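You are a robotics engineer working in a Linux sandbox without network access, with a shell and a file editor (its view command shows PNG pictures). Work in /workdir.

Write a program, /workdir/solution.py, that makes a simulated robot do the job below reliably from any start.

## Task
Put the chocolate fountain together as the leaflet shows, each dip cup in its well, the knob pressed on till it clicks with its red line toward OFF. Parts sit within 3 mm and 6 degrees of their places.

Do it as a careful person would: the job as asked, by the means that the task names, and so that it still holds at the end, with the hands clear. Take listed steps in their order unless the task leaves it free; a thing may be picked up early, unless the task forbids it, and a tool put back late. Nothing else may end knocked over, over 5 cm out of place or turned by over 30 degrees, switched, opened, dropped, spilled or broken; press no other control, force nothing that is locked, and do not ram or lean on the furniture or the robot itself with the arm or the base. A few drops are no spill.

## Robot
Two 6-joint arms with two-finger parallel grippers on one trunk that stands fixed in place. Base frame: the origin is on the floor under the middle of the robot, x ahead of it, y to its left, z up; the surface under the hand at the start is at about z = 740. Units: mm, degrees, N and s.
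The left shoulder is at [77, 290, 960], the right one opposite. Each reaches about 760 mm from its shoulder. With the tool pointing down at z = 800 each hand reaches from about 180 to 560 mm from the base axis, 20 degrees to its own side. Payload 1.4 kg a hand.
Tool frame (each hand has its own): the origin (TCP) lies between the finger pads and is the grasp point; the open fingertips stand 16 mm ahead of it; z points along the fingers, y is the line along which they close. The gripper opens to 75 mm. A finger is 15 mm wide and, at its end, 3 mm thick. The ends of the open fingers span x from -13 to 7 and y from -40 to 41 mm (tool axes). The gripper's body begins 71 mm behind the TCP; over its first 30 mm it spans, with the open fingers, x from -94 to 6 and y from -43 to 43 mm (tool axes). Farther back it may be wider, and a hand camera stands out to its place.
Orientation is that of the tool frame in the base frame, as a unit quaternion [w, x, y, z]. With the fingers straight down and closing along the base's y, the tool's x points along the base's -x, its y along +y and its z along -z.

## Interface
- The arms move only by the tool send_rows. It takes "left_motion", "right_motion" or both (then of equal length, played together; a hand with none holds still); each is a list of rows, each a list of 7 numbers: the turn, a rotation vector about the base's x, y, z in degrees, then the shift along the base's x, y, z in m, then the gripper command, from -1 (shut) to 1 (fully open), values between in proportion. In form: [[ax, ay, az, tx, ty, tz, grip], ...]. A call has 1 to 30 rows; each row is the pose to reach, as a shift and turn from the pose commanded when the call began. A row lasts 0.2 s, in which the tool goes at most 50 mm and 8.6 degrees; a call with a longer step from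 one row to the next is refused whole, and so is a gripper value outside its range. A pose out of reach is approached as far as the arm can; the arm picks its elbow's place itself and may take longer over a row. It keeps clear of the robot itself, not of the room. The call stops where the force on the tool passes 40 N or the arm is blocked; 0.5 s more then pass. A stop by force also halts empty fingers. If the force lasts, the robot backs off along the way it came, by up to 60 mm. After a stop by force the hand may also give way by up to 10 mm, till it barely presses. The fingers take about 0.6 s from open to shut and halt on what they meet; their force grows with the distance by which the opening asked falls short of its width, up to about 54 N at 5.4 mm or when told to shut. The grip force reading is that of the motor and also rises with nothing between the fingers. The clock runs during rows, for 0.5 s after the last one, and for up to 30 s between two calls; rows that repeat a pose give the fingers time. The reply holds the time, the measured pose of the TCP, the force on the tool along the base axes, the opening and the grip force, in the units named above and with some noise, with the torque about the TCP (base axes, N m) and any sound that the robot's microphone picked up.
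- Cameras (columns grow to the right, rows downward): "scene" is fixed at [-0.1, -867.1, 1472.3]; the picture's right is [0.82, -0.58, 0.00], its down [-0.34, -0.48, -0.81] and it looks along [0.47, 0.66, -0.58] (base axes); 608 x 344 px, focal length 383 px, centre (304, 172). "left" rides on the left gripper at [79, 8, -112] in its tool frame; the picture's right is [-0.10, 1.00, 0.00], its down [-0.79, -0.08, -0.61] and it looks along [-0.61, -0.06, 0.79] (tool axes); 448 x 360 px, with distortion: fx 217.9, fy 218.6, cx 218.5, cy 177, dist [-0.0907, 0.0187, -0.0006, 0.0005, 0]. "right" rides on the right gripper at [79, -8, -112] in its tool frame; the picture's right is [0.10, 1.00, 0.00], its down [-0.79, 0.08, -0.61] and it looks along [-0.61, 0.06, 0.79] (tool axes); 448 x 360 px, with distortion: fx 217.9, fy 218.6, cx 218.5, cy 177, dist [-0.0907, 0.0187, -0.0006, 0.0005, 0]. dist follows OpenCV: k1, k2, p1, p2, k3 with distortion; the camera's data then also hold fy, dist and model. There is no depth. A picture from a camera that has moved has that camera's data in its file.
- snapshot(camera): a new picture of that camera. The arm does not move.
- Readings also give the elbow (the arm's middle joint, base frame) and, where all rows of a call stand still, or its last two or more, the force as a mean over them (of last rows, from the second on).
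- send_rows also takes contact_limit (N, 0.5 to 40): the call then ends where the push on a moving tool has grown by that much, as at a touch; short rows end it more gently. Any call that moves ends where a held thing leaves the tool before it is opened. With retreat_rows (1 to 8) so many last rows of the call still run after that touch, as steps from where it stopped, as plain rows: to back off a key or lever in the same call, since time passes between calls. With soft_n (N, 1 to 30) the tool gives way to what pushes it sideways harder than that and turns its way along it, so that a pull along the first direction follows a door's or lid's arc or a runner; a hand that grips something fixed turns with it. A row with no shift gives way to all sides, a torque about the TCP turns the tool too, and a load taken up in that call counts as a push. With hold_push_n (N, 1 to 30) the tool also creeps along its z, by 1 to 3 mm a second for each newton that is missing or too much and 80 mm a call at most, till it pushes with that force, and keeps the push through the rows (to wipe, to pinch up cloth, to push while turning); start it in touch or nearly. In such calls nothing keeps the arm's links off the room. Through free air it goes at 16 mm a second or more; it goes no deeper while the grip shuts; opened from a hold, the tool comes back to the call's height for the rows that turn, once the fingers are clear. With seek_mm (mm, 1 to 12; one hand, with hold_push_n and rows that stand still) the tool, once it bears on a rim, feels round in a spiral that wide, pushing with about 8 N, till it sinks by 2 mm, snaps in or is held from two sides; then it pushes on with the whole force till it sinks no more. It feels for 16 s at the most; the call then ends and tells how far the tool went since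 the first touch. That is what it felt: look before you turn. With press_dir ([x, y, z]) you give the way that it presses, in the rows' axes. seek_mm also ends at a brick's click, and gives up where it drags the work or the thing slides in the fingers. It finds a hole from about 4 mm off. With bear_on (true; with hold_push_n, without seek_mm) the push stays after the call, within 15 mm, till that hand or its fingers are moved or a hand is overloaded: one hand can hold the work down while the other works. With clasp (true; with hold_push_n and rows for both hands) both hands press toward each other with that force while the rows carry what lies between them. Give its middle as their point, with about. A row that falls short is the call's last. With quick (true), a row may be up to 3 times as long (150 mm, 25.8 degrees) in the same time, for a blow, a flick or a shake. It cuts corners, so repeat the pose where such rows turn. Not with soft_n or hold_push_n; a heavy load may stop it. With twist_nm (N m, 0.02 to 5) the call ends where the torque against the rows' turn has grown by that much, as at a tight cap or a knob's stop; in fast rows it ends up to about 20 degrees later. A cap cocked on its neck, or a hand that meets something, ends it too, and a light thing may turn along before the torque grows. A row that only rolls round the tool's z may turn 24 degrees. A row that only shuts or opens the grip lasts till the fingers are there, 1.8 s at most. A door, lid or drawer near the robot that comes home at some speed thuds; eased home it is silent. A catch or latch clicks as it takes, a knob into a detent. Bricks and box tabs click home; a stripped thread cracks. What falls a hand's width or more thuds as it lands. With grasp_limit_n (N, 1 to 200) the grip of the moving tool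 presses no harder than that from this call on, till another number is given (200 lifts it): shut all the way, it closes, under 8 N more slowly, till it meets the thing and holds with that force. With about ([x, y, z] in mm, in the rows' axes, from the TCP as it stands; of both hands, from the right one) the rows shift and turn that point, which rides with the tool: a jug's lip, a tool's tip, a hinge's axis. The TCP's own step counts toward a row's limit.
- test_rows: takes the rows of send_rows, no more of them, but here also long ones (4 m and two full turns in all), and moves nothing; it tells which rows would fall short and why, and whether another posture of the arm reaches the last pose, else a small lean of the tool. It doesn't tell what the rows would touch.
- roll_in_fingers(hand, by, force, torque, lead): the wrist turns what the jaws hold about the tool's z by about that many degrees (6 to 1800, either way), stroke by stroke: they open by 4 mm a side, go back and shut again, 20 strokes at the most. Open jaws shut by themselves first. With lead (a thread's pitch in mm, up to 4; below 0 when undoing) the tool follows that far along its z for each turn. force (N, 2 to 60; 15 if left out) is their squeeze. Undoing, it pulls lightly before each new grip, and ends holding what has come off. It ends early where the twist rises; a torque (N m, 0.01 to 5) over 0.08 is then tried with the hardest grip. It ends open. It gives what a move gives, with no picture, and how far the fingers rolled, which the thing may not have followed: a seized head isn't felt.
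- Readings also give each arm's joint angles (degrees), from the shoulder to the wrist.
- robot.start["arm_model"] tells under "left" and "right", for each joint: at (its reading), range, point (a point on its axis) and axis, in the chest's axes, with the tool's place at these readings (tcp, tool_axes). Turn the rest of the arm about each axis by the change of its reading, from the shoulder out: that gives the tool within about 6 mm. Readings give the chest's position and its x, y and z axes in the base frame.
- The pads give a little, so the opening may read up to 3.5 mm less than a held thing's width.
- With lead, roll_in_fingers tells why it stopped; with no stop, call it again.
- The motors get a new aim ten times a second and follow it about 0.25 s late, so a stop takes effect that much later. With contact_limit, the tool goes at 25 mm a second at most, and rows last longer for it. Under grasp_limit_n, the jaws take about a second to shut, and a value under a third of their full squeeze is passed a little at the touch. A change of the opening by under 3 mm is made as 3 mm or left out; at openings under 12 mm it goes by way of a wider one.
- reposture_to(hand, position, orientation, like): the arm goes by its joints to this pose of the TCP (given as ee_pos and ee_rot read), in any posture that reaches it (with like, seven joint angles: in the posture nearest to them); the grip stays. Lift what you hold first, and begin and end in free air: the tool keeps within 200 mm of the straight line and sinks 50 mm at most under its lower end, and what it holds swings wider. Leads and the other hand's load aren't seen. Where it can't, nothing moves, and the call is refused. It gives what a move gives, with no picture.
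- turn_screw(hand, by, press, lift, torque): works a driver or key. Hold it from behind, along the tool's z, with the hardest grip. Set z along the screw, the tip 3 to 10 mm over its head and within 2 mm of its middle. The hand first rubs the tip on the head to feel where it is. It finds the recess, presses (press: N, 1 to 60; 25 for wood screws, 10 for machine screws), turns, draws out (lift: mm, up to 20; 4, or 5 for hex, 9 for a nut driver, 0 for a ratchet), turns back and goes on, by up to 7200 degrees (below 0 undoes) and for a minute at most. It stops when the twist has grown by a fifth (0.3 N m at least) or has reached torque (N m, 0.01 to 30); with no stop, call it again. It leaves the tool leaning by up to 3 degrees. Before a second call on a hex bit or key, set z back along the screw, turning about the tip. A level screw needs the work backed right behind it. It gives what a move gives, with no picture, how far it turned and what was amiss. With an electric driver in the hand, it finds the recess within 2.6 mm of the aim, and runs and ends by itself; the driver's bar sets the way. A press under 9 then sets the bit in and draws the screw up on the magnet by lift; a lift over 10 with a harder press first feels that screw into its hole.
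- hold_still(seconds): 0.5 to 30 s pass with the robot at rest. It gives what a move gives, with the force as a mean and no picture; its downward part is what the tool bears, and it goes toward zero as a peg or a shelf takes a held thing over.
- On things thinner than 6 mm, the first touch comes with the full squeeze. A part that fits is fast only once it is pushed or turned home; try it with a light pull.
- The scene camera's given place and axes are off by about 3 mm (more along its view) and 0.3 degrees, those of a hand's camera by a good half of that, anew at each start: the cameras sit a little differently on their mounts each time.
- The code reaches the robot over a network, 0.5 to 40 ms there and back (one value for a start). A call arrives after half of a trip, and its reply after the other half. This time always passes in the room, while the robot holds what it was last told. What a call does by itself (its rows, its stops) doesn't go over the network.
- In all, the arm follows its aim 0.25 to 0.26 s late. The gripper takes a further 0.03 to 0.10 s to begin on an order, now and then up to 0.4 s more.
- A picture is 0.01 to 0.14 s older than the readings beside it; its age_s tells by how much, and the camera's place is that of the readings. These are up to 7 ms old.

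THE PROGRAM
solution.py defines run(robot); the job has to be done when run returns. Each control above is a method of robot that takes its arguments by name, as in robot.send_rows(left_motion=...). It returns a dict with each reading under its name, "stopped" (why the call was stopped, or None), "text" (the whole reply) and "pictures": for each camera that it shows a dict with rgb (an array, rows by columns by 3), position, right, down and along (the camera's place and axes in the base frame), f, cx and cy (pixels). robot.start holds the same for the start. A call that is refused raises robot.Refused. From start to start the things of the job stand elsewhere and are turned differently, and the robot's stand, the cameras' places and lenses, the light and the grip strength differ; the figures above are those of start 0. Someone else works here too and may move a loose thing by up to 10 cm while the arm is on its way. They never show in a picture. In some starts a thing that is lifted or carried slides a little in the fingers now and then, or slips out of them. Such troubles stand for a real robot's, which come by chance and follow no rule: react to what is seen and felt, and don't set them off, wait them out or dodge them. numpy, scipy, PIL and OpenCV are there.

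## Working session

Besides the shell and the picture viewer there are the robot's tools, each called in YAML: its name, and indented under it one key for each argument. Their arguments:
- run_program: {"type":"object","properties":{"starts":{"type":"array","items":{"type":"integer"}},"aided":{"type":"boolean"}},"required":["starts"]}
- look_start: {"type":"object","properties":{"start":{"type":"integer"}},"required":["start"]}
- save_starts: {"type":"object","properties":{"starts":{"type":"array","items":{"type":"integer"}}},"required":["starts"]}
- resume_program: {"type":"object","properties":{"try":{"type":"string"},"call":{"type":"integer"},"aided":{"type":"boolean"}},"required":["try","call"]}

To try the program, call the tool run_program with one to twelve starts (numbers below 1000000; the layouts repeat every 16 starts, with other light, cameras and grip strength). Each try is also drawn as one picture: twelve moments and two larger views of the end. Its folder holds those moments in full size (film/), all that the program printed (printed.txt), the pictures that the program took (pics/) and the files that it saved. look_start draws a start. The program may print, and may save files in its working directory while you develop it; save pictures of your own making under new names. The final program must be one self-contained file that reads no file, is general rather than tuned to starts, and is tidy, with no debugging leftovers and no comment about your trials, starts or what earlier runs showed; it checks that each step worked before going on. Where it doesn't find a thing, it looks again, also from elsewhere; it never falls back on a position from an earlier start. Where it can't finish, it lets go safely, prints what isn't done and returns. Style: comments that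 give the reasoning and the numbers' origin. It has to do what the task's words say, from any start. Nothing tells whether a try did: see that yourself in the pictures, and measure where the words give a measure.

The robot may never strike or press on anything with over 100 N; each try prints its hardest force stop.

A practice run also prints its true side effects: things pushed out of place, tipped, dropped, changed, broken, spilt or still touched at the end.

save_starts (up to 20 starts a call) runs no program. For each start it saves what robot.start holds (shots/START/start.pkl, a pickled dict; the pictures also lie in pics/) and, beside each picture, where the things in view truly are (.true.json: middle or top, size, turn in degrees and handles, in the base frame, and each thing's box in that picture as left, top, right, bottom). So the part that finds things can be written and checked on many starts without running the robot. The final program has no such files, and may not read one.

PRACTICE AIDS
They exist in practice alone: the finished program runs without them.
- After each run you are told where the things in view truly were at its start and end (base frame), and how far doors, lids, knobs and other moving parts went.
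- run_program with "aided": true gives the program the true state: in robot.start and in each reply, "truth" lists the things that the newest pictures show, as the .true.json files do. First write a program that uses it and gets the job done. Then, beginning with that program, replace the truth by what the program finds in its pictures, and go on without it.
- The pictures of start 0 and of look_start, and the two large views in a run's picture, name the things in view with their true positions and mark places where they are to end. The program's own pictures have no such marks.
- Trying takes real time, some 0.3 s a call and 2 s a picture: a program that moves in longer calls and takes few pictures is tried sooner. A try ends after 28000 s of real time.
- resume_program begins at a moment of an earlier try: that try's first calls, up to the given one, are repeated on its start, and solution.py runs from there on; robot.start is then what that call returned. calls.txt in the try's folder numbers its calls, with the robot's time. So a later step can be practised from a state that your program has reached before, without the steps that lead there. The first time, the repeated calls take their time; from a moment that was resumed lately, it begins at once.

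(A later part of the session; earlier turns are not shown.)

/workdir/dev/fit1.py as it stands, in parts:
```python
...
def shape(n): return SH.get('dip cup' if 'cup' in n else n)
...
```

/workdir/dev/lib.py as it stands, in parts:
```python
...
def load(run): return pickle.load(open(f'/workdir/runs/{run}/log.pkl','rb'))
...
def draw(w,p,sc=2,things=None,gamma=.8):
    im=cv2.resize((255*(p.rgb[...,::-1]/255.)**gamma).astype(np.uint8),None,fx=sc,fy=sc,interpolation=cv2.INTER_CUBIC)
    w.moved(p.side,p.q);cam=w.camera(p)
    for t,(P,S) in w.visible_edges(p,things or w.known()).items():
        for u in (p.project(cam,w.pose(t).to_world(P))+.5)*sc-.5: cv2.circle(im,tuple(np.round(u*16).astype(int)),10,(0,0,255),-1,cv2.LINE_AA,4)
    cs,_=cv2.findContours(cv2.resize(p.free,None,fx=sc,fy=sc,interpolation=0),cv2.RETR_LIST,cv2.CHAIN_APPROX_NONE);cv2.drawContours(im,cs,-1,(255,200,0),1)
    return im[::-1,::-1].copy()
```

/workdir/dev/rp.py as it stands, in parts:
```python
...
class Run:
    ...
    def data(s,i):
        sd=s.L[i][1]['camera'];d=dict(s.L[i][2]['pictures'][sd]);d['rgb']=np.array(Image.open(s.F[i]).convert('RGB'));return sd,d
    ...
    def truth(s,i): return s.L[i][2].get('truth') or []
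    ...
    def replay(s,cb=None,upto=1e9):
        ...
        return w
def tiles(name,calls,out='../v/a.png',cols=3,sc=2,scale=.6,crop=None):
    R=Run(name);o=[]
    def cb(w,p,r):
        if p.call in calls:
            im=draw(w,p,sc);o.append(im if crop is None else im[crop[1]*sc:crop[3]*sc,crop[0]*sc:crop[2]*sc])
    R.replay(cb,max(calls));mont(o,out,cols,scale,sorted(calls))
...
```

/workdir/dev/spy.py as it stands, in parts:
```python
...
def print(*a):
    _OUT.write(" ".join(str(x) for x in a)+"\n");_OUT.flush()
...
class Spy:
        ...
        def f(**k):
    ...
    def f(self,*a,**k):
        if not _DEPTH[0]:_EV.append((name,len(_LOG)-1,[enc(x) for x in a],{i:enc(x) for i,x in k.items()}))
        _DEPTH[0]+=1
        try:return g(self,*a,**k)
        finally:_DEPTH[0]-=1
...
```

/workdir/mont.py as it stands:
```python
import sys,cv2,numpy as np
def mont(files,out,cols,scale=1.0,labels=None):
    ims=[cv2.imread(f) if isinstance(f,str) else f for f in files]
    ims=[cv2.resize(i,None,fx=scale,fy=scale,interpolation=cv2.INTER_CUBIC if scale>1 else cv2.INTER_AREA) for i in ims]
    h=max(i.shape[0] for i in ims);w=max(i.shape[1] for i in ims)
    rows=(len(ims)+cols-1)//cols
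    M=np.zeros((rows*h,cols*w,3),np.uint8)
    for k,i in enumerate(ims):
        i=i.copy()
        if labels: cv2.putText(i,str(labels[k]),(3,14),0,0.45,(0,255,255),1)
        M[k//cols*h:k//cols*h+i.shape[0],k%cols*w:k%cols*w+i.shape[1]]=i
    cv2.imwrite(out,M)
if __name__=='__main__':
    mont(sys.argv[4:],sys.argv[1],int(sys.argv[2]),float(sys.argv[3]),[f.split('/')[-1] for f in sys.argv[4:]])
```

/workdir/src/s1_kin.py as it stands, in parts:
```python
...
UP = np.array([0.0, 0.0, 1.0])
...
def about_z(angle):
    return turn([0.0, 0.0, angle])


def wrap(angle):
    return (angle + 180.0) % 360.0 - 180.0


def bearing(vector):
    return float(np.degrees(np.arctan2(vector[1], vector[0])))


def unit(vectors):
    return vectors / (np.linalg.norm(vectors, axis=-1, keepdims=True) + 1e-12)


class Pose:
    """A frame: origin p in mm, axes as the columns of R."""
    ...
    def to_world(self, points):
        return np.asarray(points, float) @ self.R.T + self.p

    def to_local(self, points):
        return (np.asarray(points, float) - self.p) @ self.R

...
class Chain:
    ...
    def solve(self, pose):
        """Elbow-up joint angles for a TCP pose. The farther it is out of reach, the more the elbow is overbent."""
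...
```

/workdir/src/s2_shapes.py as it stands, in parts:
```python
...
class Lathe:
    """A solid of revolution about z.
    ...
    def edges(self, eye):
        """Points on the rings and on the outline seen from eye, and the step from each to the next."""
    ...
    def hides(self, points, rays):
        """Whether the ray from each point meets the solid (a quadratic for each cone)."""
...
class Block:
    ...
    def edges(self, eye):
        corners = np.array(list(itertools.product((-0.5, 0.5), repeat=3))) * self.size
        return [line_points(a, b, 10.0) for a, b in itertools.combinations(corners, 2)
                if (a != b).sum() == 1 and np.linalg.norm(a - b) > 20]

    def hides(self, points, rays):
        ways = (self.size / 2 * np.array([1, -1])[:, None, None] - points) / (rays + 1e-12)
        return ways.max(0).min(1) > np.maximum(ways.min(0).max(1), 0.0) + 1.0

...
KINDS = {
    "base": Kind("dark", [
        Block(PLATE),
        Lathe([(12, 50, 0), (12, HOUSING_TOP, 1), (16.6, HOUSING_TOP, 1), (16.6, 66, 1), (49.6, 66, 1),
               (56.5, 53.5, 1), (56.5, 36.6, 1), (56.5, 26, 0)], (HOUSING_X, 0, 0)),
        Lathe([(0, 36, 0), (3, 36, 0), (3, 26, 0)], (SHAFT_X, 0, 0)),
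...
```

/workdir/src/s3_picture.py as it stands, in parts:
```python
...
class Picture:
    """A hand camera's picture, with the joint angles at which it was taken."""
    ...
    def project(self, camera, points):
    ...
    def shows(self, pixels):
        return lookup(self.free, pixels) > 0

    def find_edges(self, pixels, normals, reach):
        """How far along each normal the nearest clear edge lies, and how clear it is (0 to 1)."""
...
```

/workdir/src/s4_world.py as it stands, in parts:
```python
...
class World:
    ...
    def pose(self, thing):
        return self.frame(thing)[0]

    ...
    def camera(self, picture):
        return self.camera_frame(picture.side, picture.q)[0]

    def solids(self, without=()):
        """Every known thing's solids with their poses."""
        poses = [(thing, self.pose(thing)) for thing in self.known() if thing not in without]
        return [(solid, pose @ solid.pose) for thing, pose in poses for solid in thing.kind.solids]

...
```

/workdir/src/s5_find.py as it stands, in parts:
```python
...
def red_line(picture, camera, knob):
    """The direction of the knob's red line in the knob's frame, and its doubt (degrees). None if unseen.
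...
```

```bash
cd /workdir; sed -n 112,165p runs/021_start4/out.txt | grep -v -E "^  line" | sed -E 's/nudge \[[^]]*\] //; s/rest \[[^]]*\] //; s/ +/ /g' | cut -c1-190; echo; sed -n 112,186p runs/021_start7/out.txt | grep -v -E "^  line" | sed -E 's/rest \[[^]]*\] //; s/ +/ /g' | cut -c1-190
```

```text
 mark 248.4 +- 1.9 to base 162.0
 gap 20.3 56.6
 local [-0.3 -3.1 -2. ] [-0.4 0. -0.9]
 #70 r n3 base -1.00 | knob 0.87 seat [-129.8 96.2 -3.8] lean 3.5 | err [-1.9 -1.4 0.5] tilt 0 yaw 159 
 mark 251.2 +- 2.2 to base 164.8
 #73 r n8 base 0.87 | knob 1.00 seat [-2.1 -1.1 26.6] lean 2.3 | err [-1.7 -0.6 0.8] tilt 3 yaw 1 
 mark 249.2 +- 2.3 to base 4.3
 watch 17 [500. 74.8 880.8] [ 0. -0.8 -0.5] [ 1.3 -0.4 -0.4]
 [74] {'left hand out of reach, approached as far as the arm can': 'row 17 (row 17: the arm would meet the other arm; short by 27.0 mm and 4.0 degrees)'}
STOP None ['left hand out of reach, approached as far as the arm can']
 watch 18 [524.3 54.8 880.8] [-0.2 -0.8 -0.5] [ 1.3 -0.4 -0.4]
 [75] {'left hand out of reach, approached as far as the arm can': 'row 3 (row 3: the arm would meet the other arm; short by 6.0 mm and 3.0 degrees)'}
STOP None ['left hand out of reach, approached as far as the arm can']
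 watch 18 [541.2 50.2 865. ] [-0.4 -0.9 -0.3] [ 1.3 -0.4 -0.4]
 [76] {'left hand out of reach, approached as far as the arm can': 'row 4 (row 4: the arm would meet the other arm; short by 9.0 mm and 6.0 degrees)'}
STOP None ['left hand out of reach, approached as far as the arm can']
 watch 18 [517.5 74.7 865. ] [-0.2 -0.9 -0.3] [ 1.3 -0.4 -0.4]
 #79 lr n12 base 0.84 | knob 0.70 seat [-1.2 -1.8 25.7] lean 1.9 | err [-0.9 -1.2 -0. ] tilt 2 yaw 1 [('medium tier', 0.21), ('small tier', 0.03)]
 mark 238.6 +- 3.7 to base -6.4
 mark 246.6 +- 2.3 to base 1.5
 #82 lr n12 base 0.85 | knob 0.72 seat [ 1.7 -1.8 17.6] lean 0.6 | err [-1.2 -0.4 -0.1] tilt 4 yaw 0 [('medium tier', 0.18), ('small tier', 0.04)]
 mark 248.0 +- 2.3 to base 2.5
 #85 lr n12 base 0.85 | knob 0.76 seat [ 0.1 -1.5 13.8] lean 0.7 | err [-0.8 0.1 0.1] tilt 4 yaw 1 [('medium tier', 0.15), ('small tier', 0.16)]
 mark 246.7 +- 2.3 to base 1.6
 #88 lr n12 base 0.85 | knob 0.76 seat [ 0.4 -1.1 14.5] lean 0.5 | err [-0.5 -0.5 -0.2] tilt 4 yaw 1 [('medium tier', 0.15), ('small tier', 0.14)]
 mark 230.5 +- 3.2 to base -14.7
 mark 245.7 +- 2.3 to base 0.5
 #91 lr n12 base 0.85 | knob 0.72 seat [ 0.5 0.1 10.1] lean 0.2 | err [-0.4 -0.5 0.4] tilt 4 yaw 1 [('medium tier', 0.14), ('small tier', 0.13)]
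 mark 223.7 +- 3.1 to base -21.7
 mark 248.1 +- 2.3 to base 2.7
 down -2 [ 0.5 0. 10.1] [-1.0, 0.2, 5.8]
 [92] {'the right tool went since the first touch': [0.0, -0.4, -10.1], 'heard': 'snap'}
STOP stopped in row 3 (right hand): it sank and bears again, or is held from two sides; the commanded pose is now the measured one []
 SEEK 14.599999999999994 [0.9, 1.6, -2.3]
 REFIT 0.68 [ 0.6 -0.1 -0.9 0.4 1.7 -0.2]
 #94 lr n12 base 0.82 | knob 0.72 seat [-0.2 -0.3 0.2] lean 2.5 | err [-0.7 -0.9 0.4] tilt 2 yaw 2 [('medium tier', 0.09), ('small tier', 0.06)]
 mark 255.8 +- 2.5 to base 11.6
 resync [ -2.6 -0.9 -21. -0.3 0.8 -0.4]
 #98 lr n12 base 0.22 | knob 0.74 seat [-6.1 -6. 10. ] lean 4.8 | err [-5.3 -5.9 0.2] tilt 2 yaw -6 [('base', 0.22), ('medium tier', 0.18), ('small tier', 0.05)]

 mark 124.1 +- 1.9 to base 40.7
 settle 1 [-0.5 0.1 0.3] [-0. -0.1 -0.1]
 gap 20.8 53.0
 local [ 1. -0.1 0.3] [-0.4 0. -0.9]
 #70 r n5 base 0.81 | knob 0.92 nudge [-0.4 -0.6 -0. -4.1 3.5] seat [-142.8 -2.8 -3.5] lean 5.3 | err [-0.8 -1.7 -0.3] tilt 0 yaw 44 
 mark 134.7 +- 2.3 to base 51.4
 #72 r n8 base 0.84 | knob 1.00 nudge [-0.7 -0.9 0.5 -0.1 0.1] seat [ 0.1 -0.2 28.4] lean 0.3 | err [-1.5 -0.2 0.6] tilt 6 yaw -7 
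 mark 121.7 +- 2.3 to base -12.9
 watch 17 [543.6 109.1 882.5] [-0.3 -0.8 -0.5] [ 1.4 -0.1 -0.3]
 #75 lr n13 base 0.81 | knob 0.67 nudge [-0.2 -0.3 0.2 -0.1 -0.3] seat [-0.8 -0.3 27.6] lean 0.6 | err [-2.4 -0.3 0.9] tilt 6 yaw -7 [('medium tier', 0.29), ('small tier', 0.21)]
 mark 121.3 +- 2.3 to base -13.4
 #78 lr n11 base 0.81 | knob 0.69 nudge [ 0.3 0.4 -0.3 -0.2 -0. ] seat [ 2.3 0.4 15.9] lean 0.5 | err [-1.1 -0.8 0.1] tilt 6 yaw 6 [('medium tier', 0.26), ('small tier', 0.27)]
 mark 121.6 +- 2.3 to base 0.1
 #81 lr n11 base 0.82 | knob 0.72 nudge [-0.4 -0.4 0.1 -1.7 1.3] seat [ 4.2 1.6 11.3] lean 1.4 | err [-0.9 -0.8 0.5] tilt 4 yaw 5 [('medium tier', 0.33), ('small tier', 0.31)]
 mark 123.8 +- 2.5 to base 2.5
 down -2 [ 4.3 1.1 11.3] [-0.1, 1.4, 7.0]
 [82] {'the right tool went since the first touch': [0.0, -0.6, 0.1]}
 SEEK 17.700000000000003 [2.3, -4.8, 10.3]
 REFIT 0.61 [ 1.9 -0.1 -2.7 0.1 9.1 -0.1]
 #84 lr n11 base 0.52 | knob 0.60 nudge [-0.5 -0.8 1.2 0.3 -0.5] seat [0.1 5.5 9.1] lean 5.2 | err [-9.2 0.7 -2.7] tilt 8 yaw -4 [('medium tier', 0.23), ('small tier', 0.3), ('long sleeve', 
 mark 142.7 +- 2.1 to base 17.1
 mark 107.3 +- 4.0 to base -18.3
 resync [-56.2 -16.5 -42.9 -0.2 -0.3 -0.4]
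 #88 lr n12 base 0.82 | knob 0.73 nudge [ 1.4 1.5 -0.3 3.6 -3.4] seat [-12. 3.3 9.9] lean 2.8 | err [-0.2 -1.4 0.2] tilt 8 yaw 16 [('medium tier', 0.37), ('small tier', 0.14)]
 mark 118.4 +- 3.0 to base 12.5
 #91 lr n12 base 0.83 | knob 0.77 nudge [ 0.3 0.4 -0.1 0.4 -0.5] seat [ 0.4 2.4 17.9] lean 0.8 | err [ 0.2 -0.5 0.2] tilt 6 yaw 7 [('medium tier', 0.25), ('small tier', 0.16)]
 mark 117.0 +- 2.9 to base 2.7
 #94 lr n12 base 0.83 | knob 0.70 nudge [-0.3 -0.2 0.2 0.1 -0.1] seat [ 1.8 3.6 11.3] lean 1.0 | err [-0.3 -0.6 0.5] tilt 6 yaw 7 [('medium tier', 0.26), ('small tier', 0.27)]
 mark 17.6 +- 1.9 to base -97.3
 mark 117.1 +- 2.9 to base 2.2
 down -2 [ 2.2 3.3 11.3] [-5.4, -4.3, 5.9]
 [95] {'the right tool went since the first touch': [0.1, 0.1, 0.1]}
 SEEK 17.5 [-4.0, -2.1, 8.2]
 #97 lr n12 base 0.82 | knob 0.70 nudge [ 0.2 0.1 -0.1 -0.3 -0. ] seat [ 2.5 4.3 11.5] lean 2.7 | err [-0.9 -0.1 0.7] tilt 7 yaw 7 [('medium tier', 0.22), ('small tier', 0.3)]
 mark 117.1 +- 2.9 to base 2.1
 resync [ -5.3 -3.4 -11.7 -0.2 -0.2 -0.4]
 #101 lr n12 base 0.83 | knob 0.71 nudge [-0.1 -0.1 -0.1 -0.5 0.3] seat [-3.1 2.6 18.5] lean 0.4 | err [-0.1 -0.9 -0.2] tilt 4 yaw 5 [('medium tier', 0.33), ('small tier', 0.18)]
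 mark 113.7 +- 3.0 to base -2.8
 #104 lr n12 base 0.83 | knob 0.64 nudge [-0.1 0. -0.1 -0.2 0.3] seat [-3.5 2. 15.6] lean 0.7 | err [-0.6 -0.5 -0.1] tilt 5 yaw 6 [('medium tier', 0.28), ('small tier', 0.11)]
 mark 82.1 +- 1.9 to base -33.6
 mark 113.5 +- 3.1 to base -2.2
 #107 lr n13 base 0.83 | knob 0.69 nudge [ 0.1 0. 0.1 0.4 -0.4] seat [-2.8 0.7 14.5] lean 0.6 | err [-0.2 -0.8 0.8] tilt 5 yaw 8 [('medium tier', 0.31), ('small tier', 0.19)]
 mark 116.6 +- 3.0 to base 3.2
 #110 lr n12 base 0.81 | knob 0.78 nudge [-0.1 -0.2 0.1 -0.2 -0.1] seat [-1.4 2.1 10.7] lean 0.3 | err [-0.5 -0.6 -0.1] tilt 5 yaw 7 [('medium tier', 0.25), ('small tier', 0.29)]
 mark 109.8 +- 3.0 to base -4.7
 down -2 [-1.1 2.2 10.7] [-5.2, -6.0, 6.2]
 [111] {'the right tool went since the first touch': [0.1, 0.1, 0.7]}
 SEEK 17.69999999999999 [-1.6, 0.8, 12.1]
 #113 lr n12 base 0.81 | knob 0.80 nudge [ 0.3 0.2 -0. -0.6 0.3] seat [ 1.4 5.8 12.4] lean 10.4 | err [-0.5 -0.4 0.5] tilt 14 yaw 8 [('medium tier', 0.29), ('small tier', 0.18)]
```

```bash
cd /workdir/dev; cat > q1.py <<'E'
import pickle,sys,numpy as np
np.set_printoptions(precision=1,suppress=True,linewidth=200)
L=pickle.load(open(f'/workdir/runs/{sys.argv[1]}/calls.pkl','rb'));sd=sys.argv[2]
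for i in range(int(sys.argv[3]),int(sys.argv[4])):
    n,k,r=L[i]
    if n!='send_rows' or sd+'_motion' not in k:continue
    m=np.array(k[sd+'_motion']);print(i,len(m),'last',m[-1,3:6]*1000,m[-1,:3],{a:b for a,b in k.items() if 'motion' not in a},'->',np.array(r[sd+'_ee_pos']),np.array(r[sd+'_force']),r['clock'],r['stopped'])
E
python3 q1.py 021_start7 right 76 116; python3 - <<'E'
import pickle
L=pickle.load(open('/workdir/runs/021_start7/calls.pkl','rb'))
print(L[82][2]['text'][:1500])
E
```

```text
76 5 last [ 3.6  0.8 -4.9] [ 0.5 -0.2 13.7] {} -> [448.6  37.1 812.2] [ 1.6  1.9 -0.4] 117.9 None
79 6 last [ -2.   -1.1 -23.5] [-0.1  0.4 -0.3] {} -> [450.6  37.7 806.5] [-0.1  1.4  7. ] 120.2 None
82 3 last [0. 0. 0.] [0. 0. 0.] {'hold_push_n': 6, 'seek_mm': 3, 'press_dir': [0, 0, -1]} -> [444.   41.1 805. ] [ 2.3 -4.8 10.3] 137.9 None
85 5 last [-2.2  5.8 32.4] [  7.  -12.8  -4.5] {} -> [388.2  24.4 777.4] [ 1.6  2.6 -1.3] 140.6 None
86 7 last [57.5 12.7 30.7] [-5.9  1.4 18.6] {} -> [433.8  40.3 806.9] [-3.3 -2.5  1.3] 142.5 None
89 4 last [ 4.2 -2.8  2.1] [-1.4  4.  -8.2] {} -> [445.5  38.6 814.1] [-5.1 -5.9  0.4] 144.4 None
92 6 last [  1.    1.3 -18.4] [ 0.3  0.3 -1. ] {} -> [447.4  39.3 806.5] [-5.4 -4.3  5.9] 146.7 None
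95 3 last [0. 0. 0.] [0. 0. 0.] {'hold_push_n': 4, 'seek_mm': 3, 'press_dir': [0, 0, -1]} -> [446.9  39.8 806.6] [-4.  -2.1  8.2] 164.2 None
98 4 last [ 0.1  2.8 29.3] [ 1.4 -2.5  0.5] {} -> [441.3  36.9 807.5] [ 0.7  0.6 -1.2] 166.1 None
99 3 last [ 0.7  1.  -1.3] [-0.8  3.5 -1.3] {} -> [442.2  39.7 814.4] [-1.9 -1.5  0.8] 167.2 None
102 3 last [ 0.8 -0.9 -0.5] [ 0.1 -0.8  1.1] {} -> [442.   38.8 811.9] [-0.3  0.2  0.6] 168.8 None
105 3 last [1.8 0.4 5.6] [ 0.3 -1.   2.4] {} -> [441.6  38.8 811.7] [ 6.5  6.3 -1.7] 170.5 None
108 6 last [  2.4   0.4 -20.3] [-0.3  0.5 -2. ] {} -> [444.3  38.8 806.2] [-5.2 -6.   6.2] 172.8 None
111 3 last [0. 0. 0.] [0. 0. 0.] {'hold_push_n': 6, 'seek_mm': 3, 'press_dir': [0, 0, -1]} -> [442.4  38.  806.1] [-1.6  0.8 12.1] 190.5 None
114 5 last [-2.9 -0.3 27.4] [ 7.5 -7.9  0.8] {} -> [421.6  15.9 797.9] [ 2.1  2.3 -0.2] 192.5 None
115 5 last [20.  19.5  8.9] [-11.1  10.4   4.3] {} -> [431.1  25.1 796. ] [-3.  -2.4  0.2] 194.0 None
clock: 137.9
left_ee_pos: [544.9, 93.8, 887.5]
left_ee_rot: [0.24, 0.594, 0.744, -0.191]
left_force: [-2.0, 0.5, -0.5]
left_mean force: [-3.09, 0.86, -0.35]
left_moment: [-0.01, -0.04, 0.04]
left_finger_gap: 6.0
left_gripper_force: 0.1
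left_joint angles: [17.3, 48.1, 0.0, 59.8, 52.1, 59.7, -54.6]
left_elbow: [267.0, 235.9, 1136.1]
right_ee_pos: [444.0, 41.1, 805.0]
right_ee_rot: [0.388, -0.055, 0.918, 0.062]
right_force: [2.3, -4.8, 10.3]
right_mean force: [2.12, 0.17, 9.12]
right_moment: [0.04, -0.02, 0.11]
right_finger_gap: 20.4
right_gripper_force: 52.8
right_joint angles: [46.9, 39.6, 0.0, 102.4, -2.8, 114.1, 31.0]
right_elbow: [189.0, -163.1, 1163.9]
right joints allow a turn about the tool's z of: [80.0, -150.0]
the right tool went since the first touch: [0.0, -0.6, 0.1]
chest position: [-0.2, -0.3, 960.1]
chest axes: [[1.0, 0.0, 0.0001], [0.0, 1.0, 0.0001], [-0.0001, -0.0001, 1.0]]
```

```bash
cd /workdir/dev; cat lib.py; cat > q2.py <<'E'
from rp import *
R=Run(sys.argv[1]);calls=[int(a) for a in sys.argv[3:]];nm=sys.argv[2];o=[]
def cb(w,p,r):
    if p.call in calls and (p.call not in [x[0] for x in o] or True):
        t=w[nm];c=p.project(w.camera(p),w.pose(t).to_world(UP*t.kind.height/2));h=int(sys.argv[0] and 32);sc=8
        x0,y0=int(np.clip(c[0]-h,0,448-2*h)),int(np.clip(c[1]-h,0,360-2*h))
        im=draw(w,p,sc)[y0*sc:(y0+2*h)*sc,x0*sc:(x0+2*h)*sc];o[:]=[x for x in o if x[0]!=p.call]+[(p.call,im)]
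R.replay(cb,max(calls));mont([x[1] for x in o],'../v/a.png',3,.8,[x[0] for x in o])
E
export OMP_NUM_THREADS=1 OPENBLAS_NUM_THREADS=1; python3 q2.py 021_start7 knob 67 70 72 74 75 78
```

```text
import sys,pickle,glob,json,time
sys.path.insert(0,'/workdir')
from mont import mont
for _f in sorted(glob.glob('/workdir/src/s*.py')): exec(compile(open(_f).read(),_f,'exec'))
np.set_printoptions(precision=2,suppress=True,linewidth=200)
def load(run): return pickle.load(open(f'/workdir/runs/{run}/log.pkl','rb'))
def runname(s): return ('008' if s<28 else '009')+f'_start{s}'
def quat(q): return Rotation.from_quat([q[1],q[2],q[3],q[0]]).as_matrix()
def campose(pic):
    u,_,v=np.linalg.svd(np.array([pic['right'],pic['down'],pic['along']],float).T);return Pose(pic['position'],u@v)
def reading(r,side): return Pose(r[side+'_ee_pos'],quat(r[side+'_ee_rot']))
TN={'fountain base':'base','fountain basin':'basin','long tower sleeve':'long sleeve','short tower sleeve':'short sleeve','large fountain tier':'large tier','medium fountain tier':'medium tier','small fountain tier':'small tier','fountain auger':'auger','fountain crown':'crown','control knob':'knob','fountain leaflet':'leaflet','auger holder':'holder',**{c+' dip cup':c+' cup' for c in('pink','teal','yellow','purple')}}
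NAMES=list(KINDS)+['short sleeve']
CH={'left':Chain([60,300,960]),'right':Chain([60,-300,960])}
def setup(L):
    mounts={}
    for e in L:
        if e['cam']!='scene' and e['cam'] not in mounts: mounts[e['cam']]=reading(e['read'],e['cam']).inverse()@campose(e['pic'])
    w=World(CH,mounts,NAMES);pics=[]
    for e in L:
        if e['cam']=='scene':continue
        s=e['cam'];q=CH[s].solve(campose(e['pic'])@mounts[s].inverse());p=Picture(e['pic'],s,q,e['read'][s+'_finger_gap'],mounts[s]);p.tag=e['tag'];pics.append(p)
    return w,pics
def truths(L):
    T=[]
    for e in L:
        for t in e['truth'] or []:
            n=TN.get(t['name'])
            if n is None: continue
            if not any(a==n and np.hypot(*(np.array(t['centre'])-b['centre'])[:2])<30 for a,b in T): T.append((n,t))
    out=[]
    for n,t in T:
        R=about_z(t['yaw']+90);p=np.array(t['centre'][:2]+[t['foot_top_z'][0]],float)
        if n=='leaflet':p=p-96*R[:,0]
        out.append((n,Pose(p,R)))
    return out
def draw(w,p,sc=2,things=None,gamma=.8):
    im=cv2.resize((255*(p.rgb[...,::-1]/255.)**gamma).astype(np.uint8),None,fx=sc,fy=sc,interpolation=cv2.INTER_CUBIC)
    w.moved(p.side,p.q);cam=w.camera(p)
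    for t,(P,S) in w.visible_edges(p,things or w.known()).items():
        for u in (p.project(cam,w.pose(t).to_world(P))+.5)*sc-.5: cv2.circle(im,tuple(np.round(u*16).astype(int)),10,(0,0,255),-1,cv2.LINE_AA,4)
    cs,_=cv2.findContours(cv2.resize(p.free,None,fx=sc,fy=sc,interpolation=0),cv2.RETR_LIST,cv2.CHAIN_APPROX_NONE);cv2.drawContours(im,cs,-1,(255,200,0),1)
    return im[::-1,::-1].copy()
```

View /workdir/v/a.png

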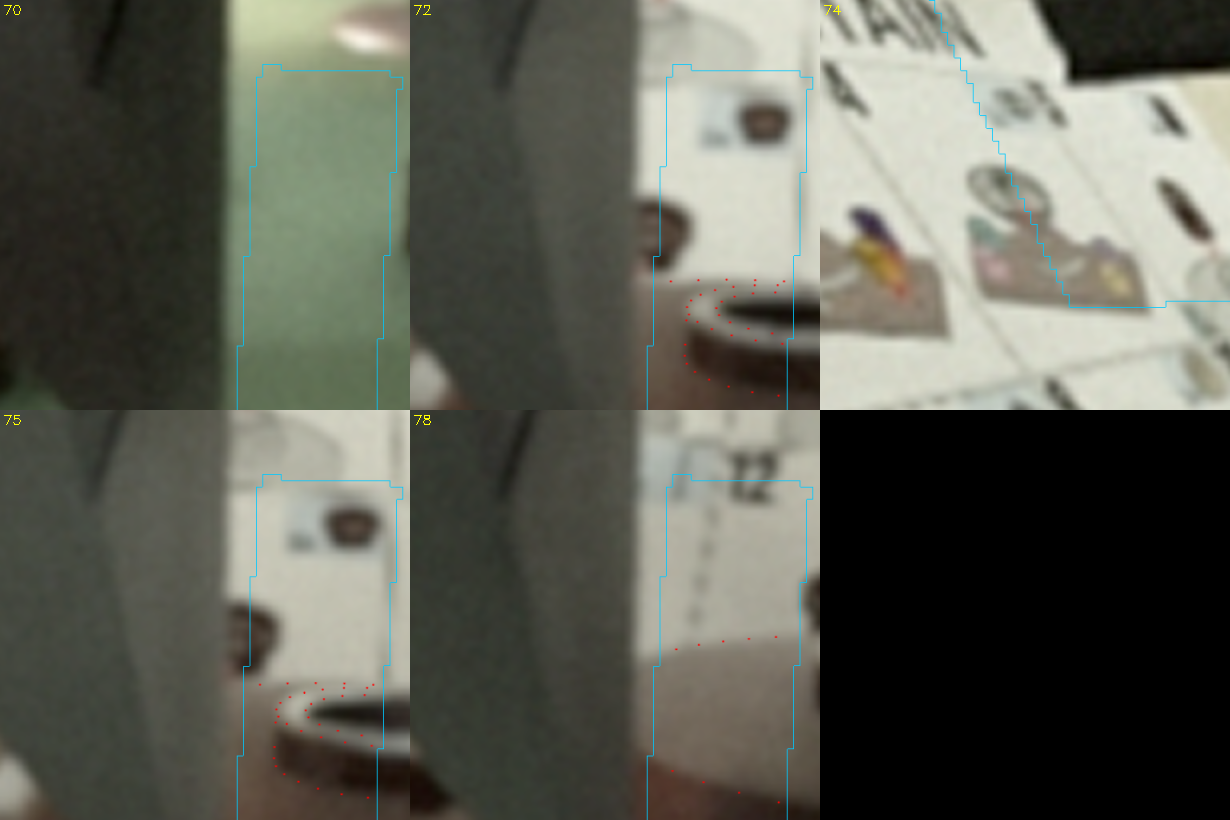

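```bash
cd /workdir/dev; sed -i 's/;h=int(sys.argv\[0\] and 32);sc=8/;h=int(__import__("os").environ.get("H",28));sc=256\/\/h;c=np.array([447,359])-c/' q2.py; export OMP_NUM_THREADS=1 OPENBLAS_NUM_THREADS=1; python3 q2.py 021_start7 knob 67 70 72 74 75 78
```

```text
(no output)
```

View /workdir/v/a.png

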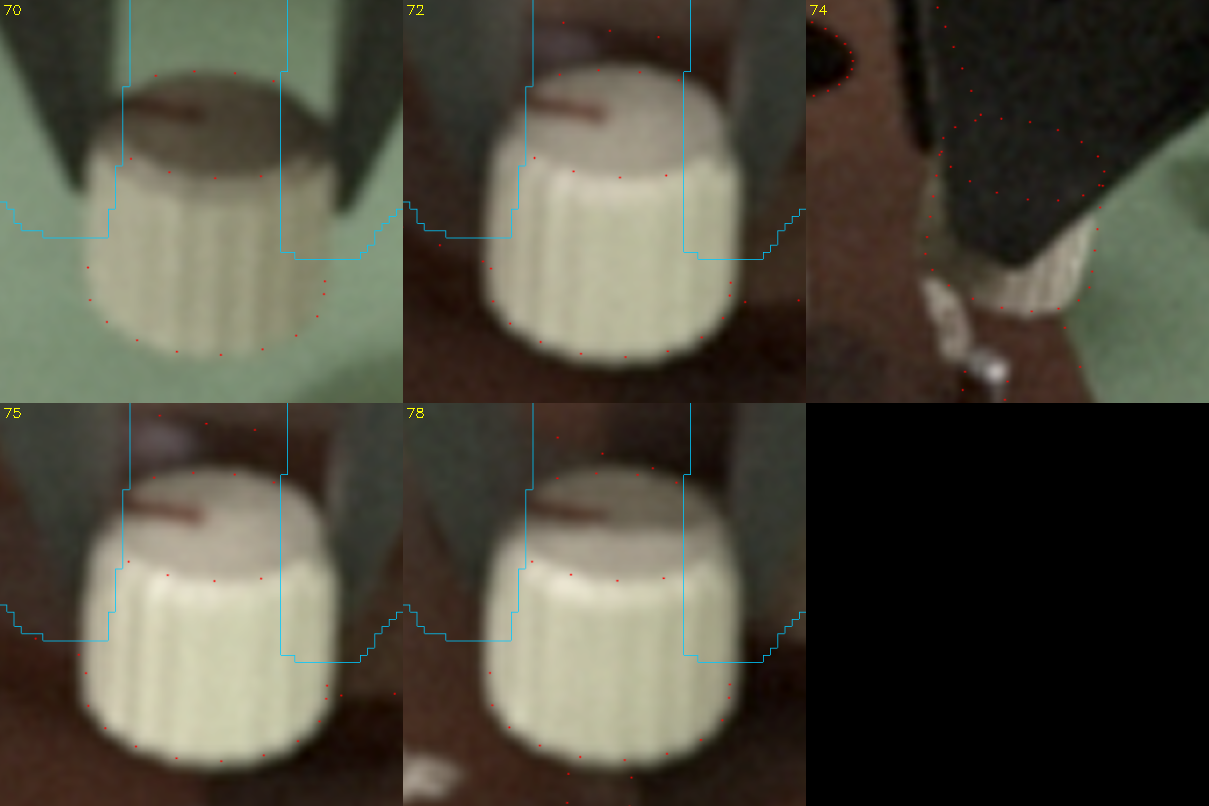

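```bash
cd /workdir/dev; cat > q3.py <<'E'
from rp import *
import pickle
out=[]
for s in (4,5,7):
    R=Run(f'021_start{s}');D={}
    def cb(w,p,r):
        T=R.truth(p.call);k=[t for t in T if t['name']=='control knob']
        if k and w['knob'].anchor is not None: D[p.call]=(p,w.camera(p),w.pose(w['knob']),w.pose(w['base']),k[0],w['knob'].carrier)
    R.replay(cb,92)
    tb=[t for i in R.F for t in R.truth(i) if t['name']=='fountain base'][0]
    out.append((tb,[(c,R.data(c)[1],v[0].side,v[0].gap,(v[1].p,v[1].R),(v[2].p,v[2].R),(v[3].p,v[3].R),v[4],v[5],(R.mounts[v[0].side].p,R.mounts[v[0].side].R)) for c,v in D.items()]))
pickle.dump(out,open('knobviews.pkl','wb'))
E
cat > q4.py <<'E'
from lib import *
import io,contextlib
V=pickle.load(open('knobviews.pkl','rb'))
def views():
    for k,(tb,L) in enumerate(V):
        for c,d,side,gap,cam,kn,base,t,car,m in L:
            p=Picture(d,side,None,gap,Pose(*m));p.call=c
            yield k,p,Pose(*cam),Pose(*kn),Pose(*base),wrap(t['yaw']-tb['yaw']),car
if __name__=='__main__':
  for k,p,cam,kn,base,true,car in views():
    with contextlib.redirect_stdout(io.StringIO()) as f:r=red_line(p,cam,kn)
    e=kn.to_local(cam.p)-17*UP
    if r:
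        a=bearing(kn.R@about_z(r[0])[:,0]);print(k,p.call,car,'dist %.0f el %.2f rel %4.0f err %5.1f'%(np.linalg.norm(e),unit(e)[2],wrap(a-bearing(cam.p-kn.p)),wrap(a-bearing(base.R[:,1])-true)),f.getvalue().strip())
E
export OMP_NUM_THREADS=1 OPENBLAS_NUM_THREADS=1; python3 q3.py; python3 q4.py | sed 's/line//; s/None/-/' | awk '{$1=$1};1' | cut -c1-80
```

```text
Traceback (most recent call last):
  File "/workdir/dev/q3.py", line 11, in <module>
    out.append((tb,[(c,R.data(c)[1],v[0].side,v[0].gap,(v[1].p,v[1].R),(v[2].p,v[2].R),(v[3].p,v[3].R),v[4],v[5],(R.mounts[v[0].side].p,R.mounts[v[0].side].R)) for c,v in D.items()]))
                                              ^^^^^^^^
AttributeError: 'Picture' object has no attribute 'gap'
Traceback (most recent call last):
  File "/workdir/dev/q4.py", line 3, in <module>
    V=pickle.load(open('knobviews.pkl','rb'))
                  ~~~~^^^^^^^^^^^^^^^^^^^^^^
FileNotFoundError: [Errno 2] No such file or directory: 'knobviews.pkl'
```

```bash
cd /workdir/dev; sed -i 's/v\[0\].gap/R.last(c)[v[0].side+"_finger_gap"]/' q3.py; export OMP_NUM_THREADS=1 OPENBLAS_NUM_THREADS=1; python3 q3.py; python3 q4.py | sed 's/line.*\] //; s/None/-/' | awk '{$1=$1};1' | cut -c1-60 | column -c 200
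```

```text
bash: column: command not found
```

```bash
cd /workdir/dev; export OMP_NUM_THREADS=1 OPENBLAS_NUM_THREADS=1; python3 q4.py | sed 's/line.*\] //; s/None/-/; s/dist/d/; s/ el / /' | awk '{$1=$1};1' | cut -c1-48 | paste - - - 
```

```text
0 21 - d 230 0.75 rel 110 err 1.3 0.86 0.75	0 23 - d 200 0.87 rel 108 err 1.9 0.89 0.86	0 25 - d 196 0.88 rel 68 err 0.1 0.9 0.88
0 27 - d 179 0.99 rel 134 err 1.0 0.91 0.99	0 29 - d 160 0.74 rel 148 err 1.6 0.88 0.73	0 31 - d 174 0.97 rel 155 err 0.3 0.9 0.97
0 33 - d 174 0.80 rel 118 err 1.4 0.88 0.8	0 35 - d 176 0.82 rel 87 err 0.7 0.88 0.82	0 37 - d 150 0.92 rel 112 err -0.2 0.9 0.92
0 39 - d 155 0.92 rel 112 err 0.9 0.91 0.91	0 41 - d 195 0.95 rel 91 err -0.3 0.9 0.95	0 43 - d 166 0.67 rel 87 err -0.2 0.86 0.67
0 45 - d 159 0.91 rel 103 err 0.1 0.91 0.91	0 47 - d 159 0.85 rel 77 err -0.3 0.89 0.85	0 49 - d 181 0.88 rel 97 err 0.5 0.89 0.88
0 51 - d 188 0.99 rel 46 err 1.5 0.92 0.99	0 53 - d 181 0.94 rel 125 err 0.9 0.91 0.94	0 55 - d 187 0.98 rel 138 err 0.4 0.91 0.98
0 57 - d 139 0.95 rel 126 err 0.4 0.91 0.95	0 59 - d 144 0.89 rel 102 err 0.1 0.9 0.89	0 61 - d 153 0.76 rel 108 err 0.3 0.87 0.76
0 65 - d 233 0.76 rel -74 err 4.5 0.85 0.76	0 67 - d 143 0.52 rel -74 err 3.9 0.84 0.52	0 70 right d 141 0.46 rel -73 err 5.8 0.71 0.46
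0 73 right d 140 0.44 rel -75 err 3.3 0.84 0.43	0 78 right d 249 0.27 rel 0 err -7.5 0.59 0.27	0 79 right d 140 0.44 rel -77 err 0.6 0.84 0.44
0 82 right d 141 0.44 rel -76 err 2.4 0.85 0.44	0 85 right d 141 0.44 rel -77 err 0.6 0.85 0.44	0 87 right d 251 0.31 rel -8 err -15.7 0.5 0.31
0 88 right d 141 0.44 rel -78 err -0.6 0.85 0.44	0 90 right d 252 0.32 rel -15 err -22.7 0.55 0.3	0 91 right d 141 0.44 rel -76 err 1.8 0.84 0.43
1 21 - d 228 0.76 rel -71 err 0.4 0.86 0.76	1 23 - d 198 0.87 rel -76 err -0.4 0.88 0.87	1 25 - d 197 0.89 rel -115 err 0.0 0.89 0.89
1 27 - d 181 1.00 rel -64 err 0.2 0.91 1.0	1 29 - d 157 0.72 rel -35 err 0.4 0.9 0.72	1 31 - d 172 0.97 rel -43 err -1.1 0.92 0.97
1 33 - d 173 0.80 rel -65 err -0.1 0.89 0.8	1 35 - d 175 0.83 rel -99 err -0.9 0.87 0.82	1 37 - d 151 0.92 rel -74 err -0.4 0.89 0.92
1 39 - d 154 0.92 rel -78 err -0.4 0.9 0.92	1 41 - d 189 0.96 rel -97 err 0.5 0.91 0.95	1 43 - d 166 0.69 rel -94 err -0.7 0.87 0.68
1 45 - d 160 0.91 rel -86 err -1.0 0.9 0.9	1 47 - d 158 0.86 rel -107 err -0.2 0.89 0.86	1 49 - d 179 0.89 rel -88 err -0.1 0.9 0.88
1 51 - d 212 0.61 rel -122 err -2.9 0.84 0.61	1 53 - d 189 0.98 rel -160 err 0.2 0.91 0.98	1 55 - d 179 0.95 rel -62 err -0.3 0.9 0.95
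1 57 - d 183 0.99 rel -56 err -0.1 0.91 0.99	1 59 - d 138 0.95 rel -64 err -0.0 0.91 0.95	1 61 - d 142 0.90 rel -88 err -1.0 0.9 0.9
1 63 - d 227 0.77 rel -96 err -4.0 0.87 0.77	1 65 - d 144 0.53 rel -97 err -3.3 0.79 0.53	1 68 right d 144 0.46 rel -84 err 8.8 0.84 0.45
1 70 right d 144 0.45 rel -91 err 1.1 0.83 0.44	1 73 right d 145 0.45 rel -92 err 0.4 0.84 0.45	1 76 right d 145 0.45 rel -89 err 3.5 0.86 0.45
1 79 right d 145 0.44 rel -92 err -0.1 0.85 0.44	1 82 right d 145 0.41 rel -84 err 7.3 0.84 0.4	1 86 right d 146 0.32 rel -82 err 9.5 0.8 0.32
1 89 right d 146 0.26 rel -82 err 8.9 0.86 0.25	2 21 - d 232 0.75 rel 1 err 0.1 0.86 0.75	2 23 - d 201 0.86 rel -1 err -0.9 0.87 0.86
2 25 - d 199 0.89 rel -38 err 0.7 0.9 0.89	2 27 - d 183 0.99 rel 27 err -0.0 0.9 0.99	2 29 - d 160 0.72 rel 37 err -0.5 0.88 0.72
2 31 - d 174 0.97 rel 45 err 0.7 0.89 0.97	2 33 - d 175 0.80 rel 11 err 1.6 0.89 0.8	2 35 - d 177 0.83 rel -20 err -0.0 0.88 0.82
2 37 - d 150 0.93 rel 9 err 0.9 0.9 0.93	2 39 - d 157 0.91 rel 4 err 0.0 0.9 0.91	2 41 - d 193 0.95 rel -17 err 0.4 0.89 0.95
2 43 - d 160 0.91 rel -3 err 0.4 0.9 0.91	2 45 - d 159 0.86 rel -28 err 1.6 0.89 0.85	2 47 - d 183 0.87 rel -10 err -0.4 0.91 0.87
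2 49 - d 188 0.99 rel -62 err -1.0 0.9 0.99	2 51 - d 183 0.93 rel 17 err -1.4 0.9 0.93	2 53 - d 186 0.98 rel 31 err -0.9 0.89 0.98
2 55 - d 141 0.94 rel 21 err 0.0 0.91 0.94	2 57 - d 145 0.89 rel -6 err 1.2 0.9 0.89	2 59 - d 154 0.76 rel 1 err 0.5 0.89 0.76
2 61 - d 158 0.89 rel 9 err -1.0 0.9 0.89	2 64 - d 228 0.77 rel -107 err -4.5 0.81 0.77	2 66 - d 145 0.53 rel -107 err -4.4 0.75 0.52
2 70 right d 144 0.45 rel -96 err 7.4 0.73 0.44	2 72 right d 142 0.44 rel -109 err -5.9 0.79 0.4	2 75 right d 141 0.45 rel -110 err -6.5 0.79 0.4
2 78 right d 142 0.44 rel -110 err -5.9 0.8 0.44	2 81 right d 142 0.41 rel -108 err -2.5 0.76 0.4	2 83 right d 254 0.47 rel 32 err 20.3 0.53 0.47
2 84 right d 141 0.26 rel -126 err -14.2 0.76 0.	2 88 right d 142 0.34 rel -113 err -3.5 0.81 0.3	2 91 right d 142 0.35 rel -114 err -4.1 0.79 0.3
```

```bash
cd /workdir/dev; cat > q5.py <<'E'
from q4 import *
want=eval(sys.argv[1]);o=[];lab=[]
for k,p,cam,kn,base,true,car in views():
    if (k,p.call) not in want:continue
    h=20;sc=10;c=p.project(cam,kn.to_world(UP*9)).astype(int)
    im=cv2.resize((255*(p.rgb[...,::-1]/255.)**.7).astype(np.uint8),None,fx=sc,fy=sc,interpolation=cv2.INTER_CUBIC)
    so=KINDS['knob'].solids[0]
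    for P,S in so.edges(kn.to_local(cam.p)):
        for u in (p.project(cam,kn.to_world(P))+.5)*sc-.5: cv2.circle(im,tuple(np.round(u).astype(int)),2,(0,0,255),-1)
    a=bearing(base.R[:,1])+true
    for r in np.linspace(0,10,6):
        u=(p.project(cam,kn.to_world(17.8*UP)+about_z(a)[:,0]*r)+.5)*sc-.5;cv2.circle(im,tuple(np.round(u).astype(int)),2,(255,100,0),-1)
    o.append(im[(c[1]-h)*sc:(c[1]+h)*sc,(c[0]-h)*sc:(c[0]+h)*sc][::-1,::-1].copy());lab.append(f'{k}:{p.call}')
mont(o,'../v/a.png',4,.75,lab)
E
python3 q5.py "[(0,57),(0,61),(0,65),(0,67),(1,59),(1,51),(1,63),(1,65),(2,55),(2,59),(2,64),(2,66)]"
```

```text
(no output)
```

View /workdir/v/a.png

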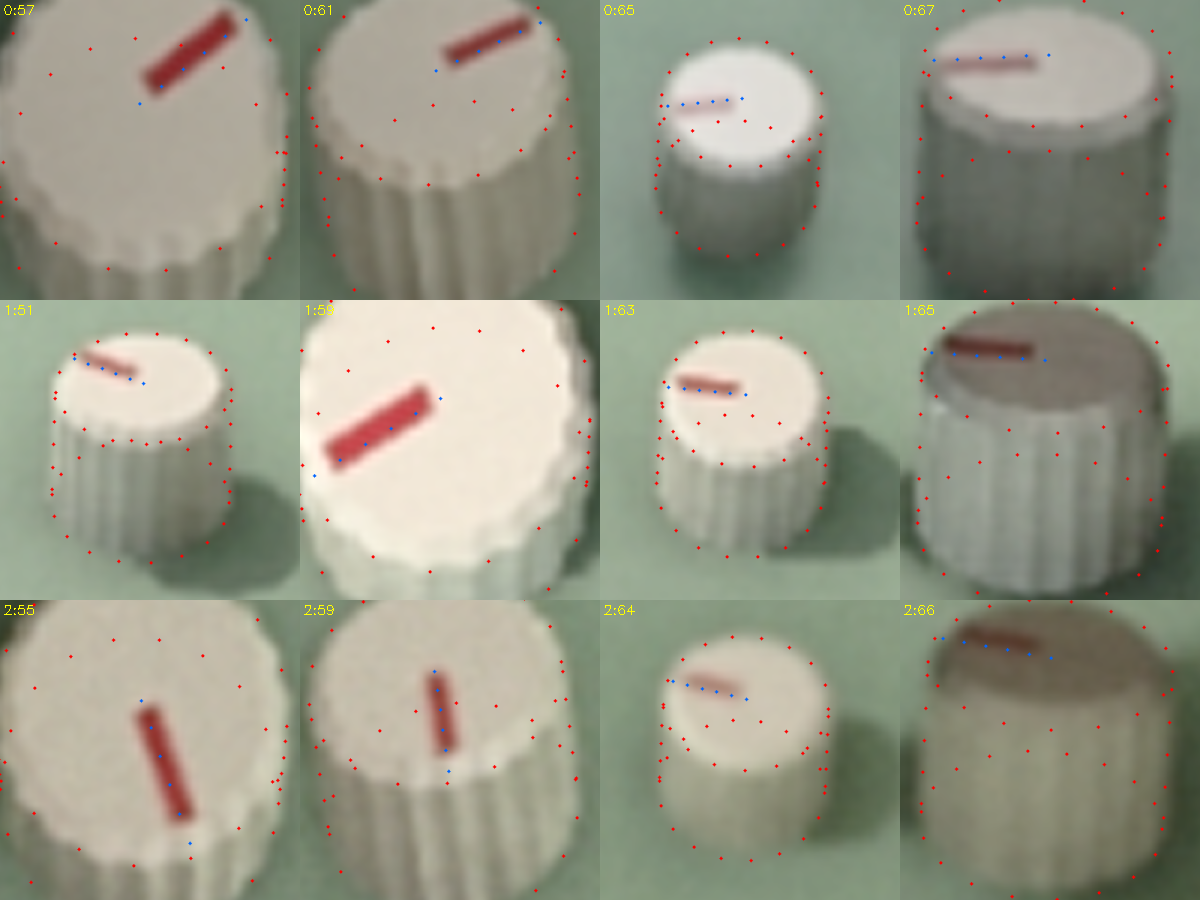

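```bash
cd /workdir/dev; cat > q6.py <<'E'
from q4 import *
from scipy.optimize import least_squares
VS=[v for v in views() if v[6] is None]
def pts(par,kn,cam):
    r1,z1,r2,z2,r3=par
    so=Lathe([(0,z1,0),(r1,z1,1),(r2,z2,1),(r3,0,1)]);L=so.edges(kn.to_local(cam.p));return so,L
par=np.array([9.6,18,11,16.5,11]);off=np.zeros((len(VS),2))
for it in range(6):
    A=[];b=[];W=[];tag=[]
    for i,(k,p,cam,kn,base,true,car) in enumerate(VS):
        kn=Pose(kn.p+[*off[i],0],kn.R);so,L=pts(par,kn,cam)
        for j,(P,S) in enumerate(L):
            keep=~so.hides(P,unit(kn.to_local(cam.p)-P));u=p.project(cam,kn.to_world(P));n=unit((p.project(cam,kn.to_world(P+S))-u)[:,::-1]*[-1,1]);keep&=p.shows(u)
            m,c=p.find_edges(u,n,np.full(len(u),1.2))
            rad=unit(P*[1,1,0]);g=lambda d:((p.project(cam,kn.to_world(P+.01*d))-u)*n).sum(1)/.01
            J=np.zeros((len(u),5+2*len(VS)))
            if j==0:J[:,0]=g(rad);J[:,1]=g(UP)
            elif j==1:J[:,2]=g(rad);J[:,3]=g(UP)
            elif j==2:J[:,4]=g(rad)
            else:f=P[:,2]/par[3];J[:,2]=g(rad)*f;J[:,4]=g(rad)*(1-f)
            J[:,5+2*i]=g(kn.R[0]);J[:,6+2*i]=g(kn.R[1])
            A.append(J[keep]);b.append(m[keep]);W.append(c[keep]);tag.append(np.full(keep.sum(),min(j,3)))
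    A,b,W,tag=np.vstack(A),np.concatenate(b),np.concatenate(W),np.concatenate(tag);w=W/(1+(b/.5)**2)
    d=np.linalg.solve((A.T*w)@A+np.eye(A.shape[1])*.1,(A.T*w)@b);par+=d[:5];off+=d[5:].reshape(-1,2)
    print(par,off.std(),[(round(W[tag==j].mean(),2),round(np.sqrt((W*b*b)[tag==j].sum()/W[tag==j].sum()),2)) for j in range(4)])
E
python3 q6.py
```

```text
[ 9.61 17.62 10.92 15.72 11.24] 0.43776079514448263 [(np.float32(0.51), np.float64(0.68)), (np.float32(0.88), np.float64(0.54)), (np.float32(0.8), np.float64(0.53)), (np.float32(0.94), np.float64(0.42))]
[ 9.58 17.43 10.88 15.4  11.38] 0.6266930749071036 [(np.float32(0.61), np.float64(0.57)), (np.float32(0.94), np.float64(0.43)), (np.float32(0.85), np.float64(0.36)), (np.float32(0.95), np.float64(0.33))]
[ 9.57 17.35 10.86 15.27 11.45] 0.7029744857056424 [(np.float32(0.64), np.float64(0.5)), (np.float32(0.94), np.float64(0.38)), (np.float32(0.87), np.float64(0.32)), (np.float32(0.95), np.float64(0.3))]
[ 9.56 17.31 10.87 15.21 11.48] 0.737177957496356 [(np.float32(0.64), np.float64(0.48)), (np.float32(0.94), np.float64(0.38)), (np.float32(0.87), np.float64(0.3)), (np.float32(0.95), np.float64(0.29))]
[ 9.55 17.29 10.87 15.19 11.49] 0.7515972158992049 [(np.float32(0.64), np.float64(0.47)), (np.float32(0.93), np.float64(0.37)), (np.float32(0.87), np.float64(0.3)), (np.float32(0.95), np.float64(0.28))]
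[ 9.55 17.28 10.87 15.18 11.5 ] 0.7577397682672881 [(np.float32(0.64), np.float64(0.47)), (np.float32(0.93), np.float64(0.38)), (np.float32(0.87), np.float64(0.3)), (np.float32(0.95), np.float64(0.28))]
```

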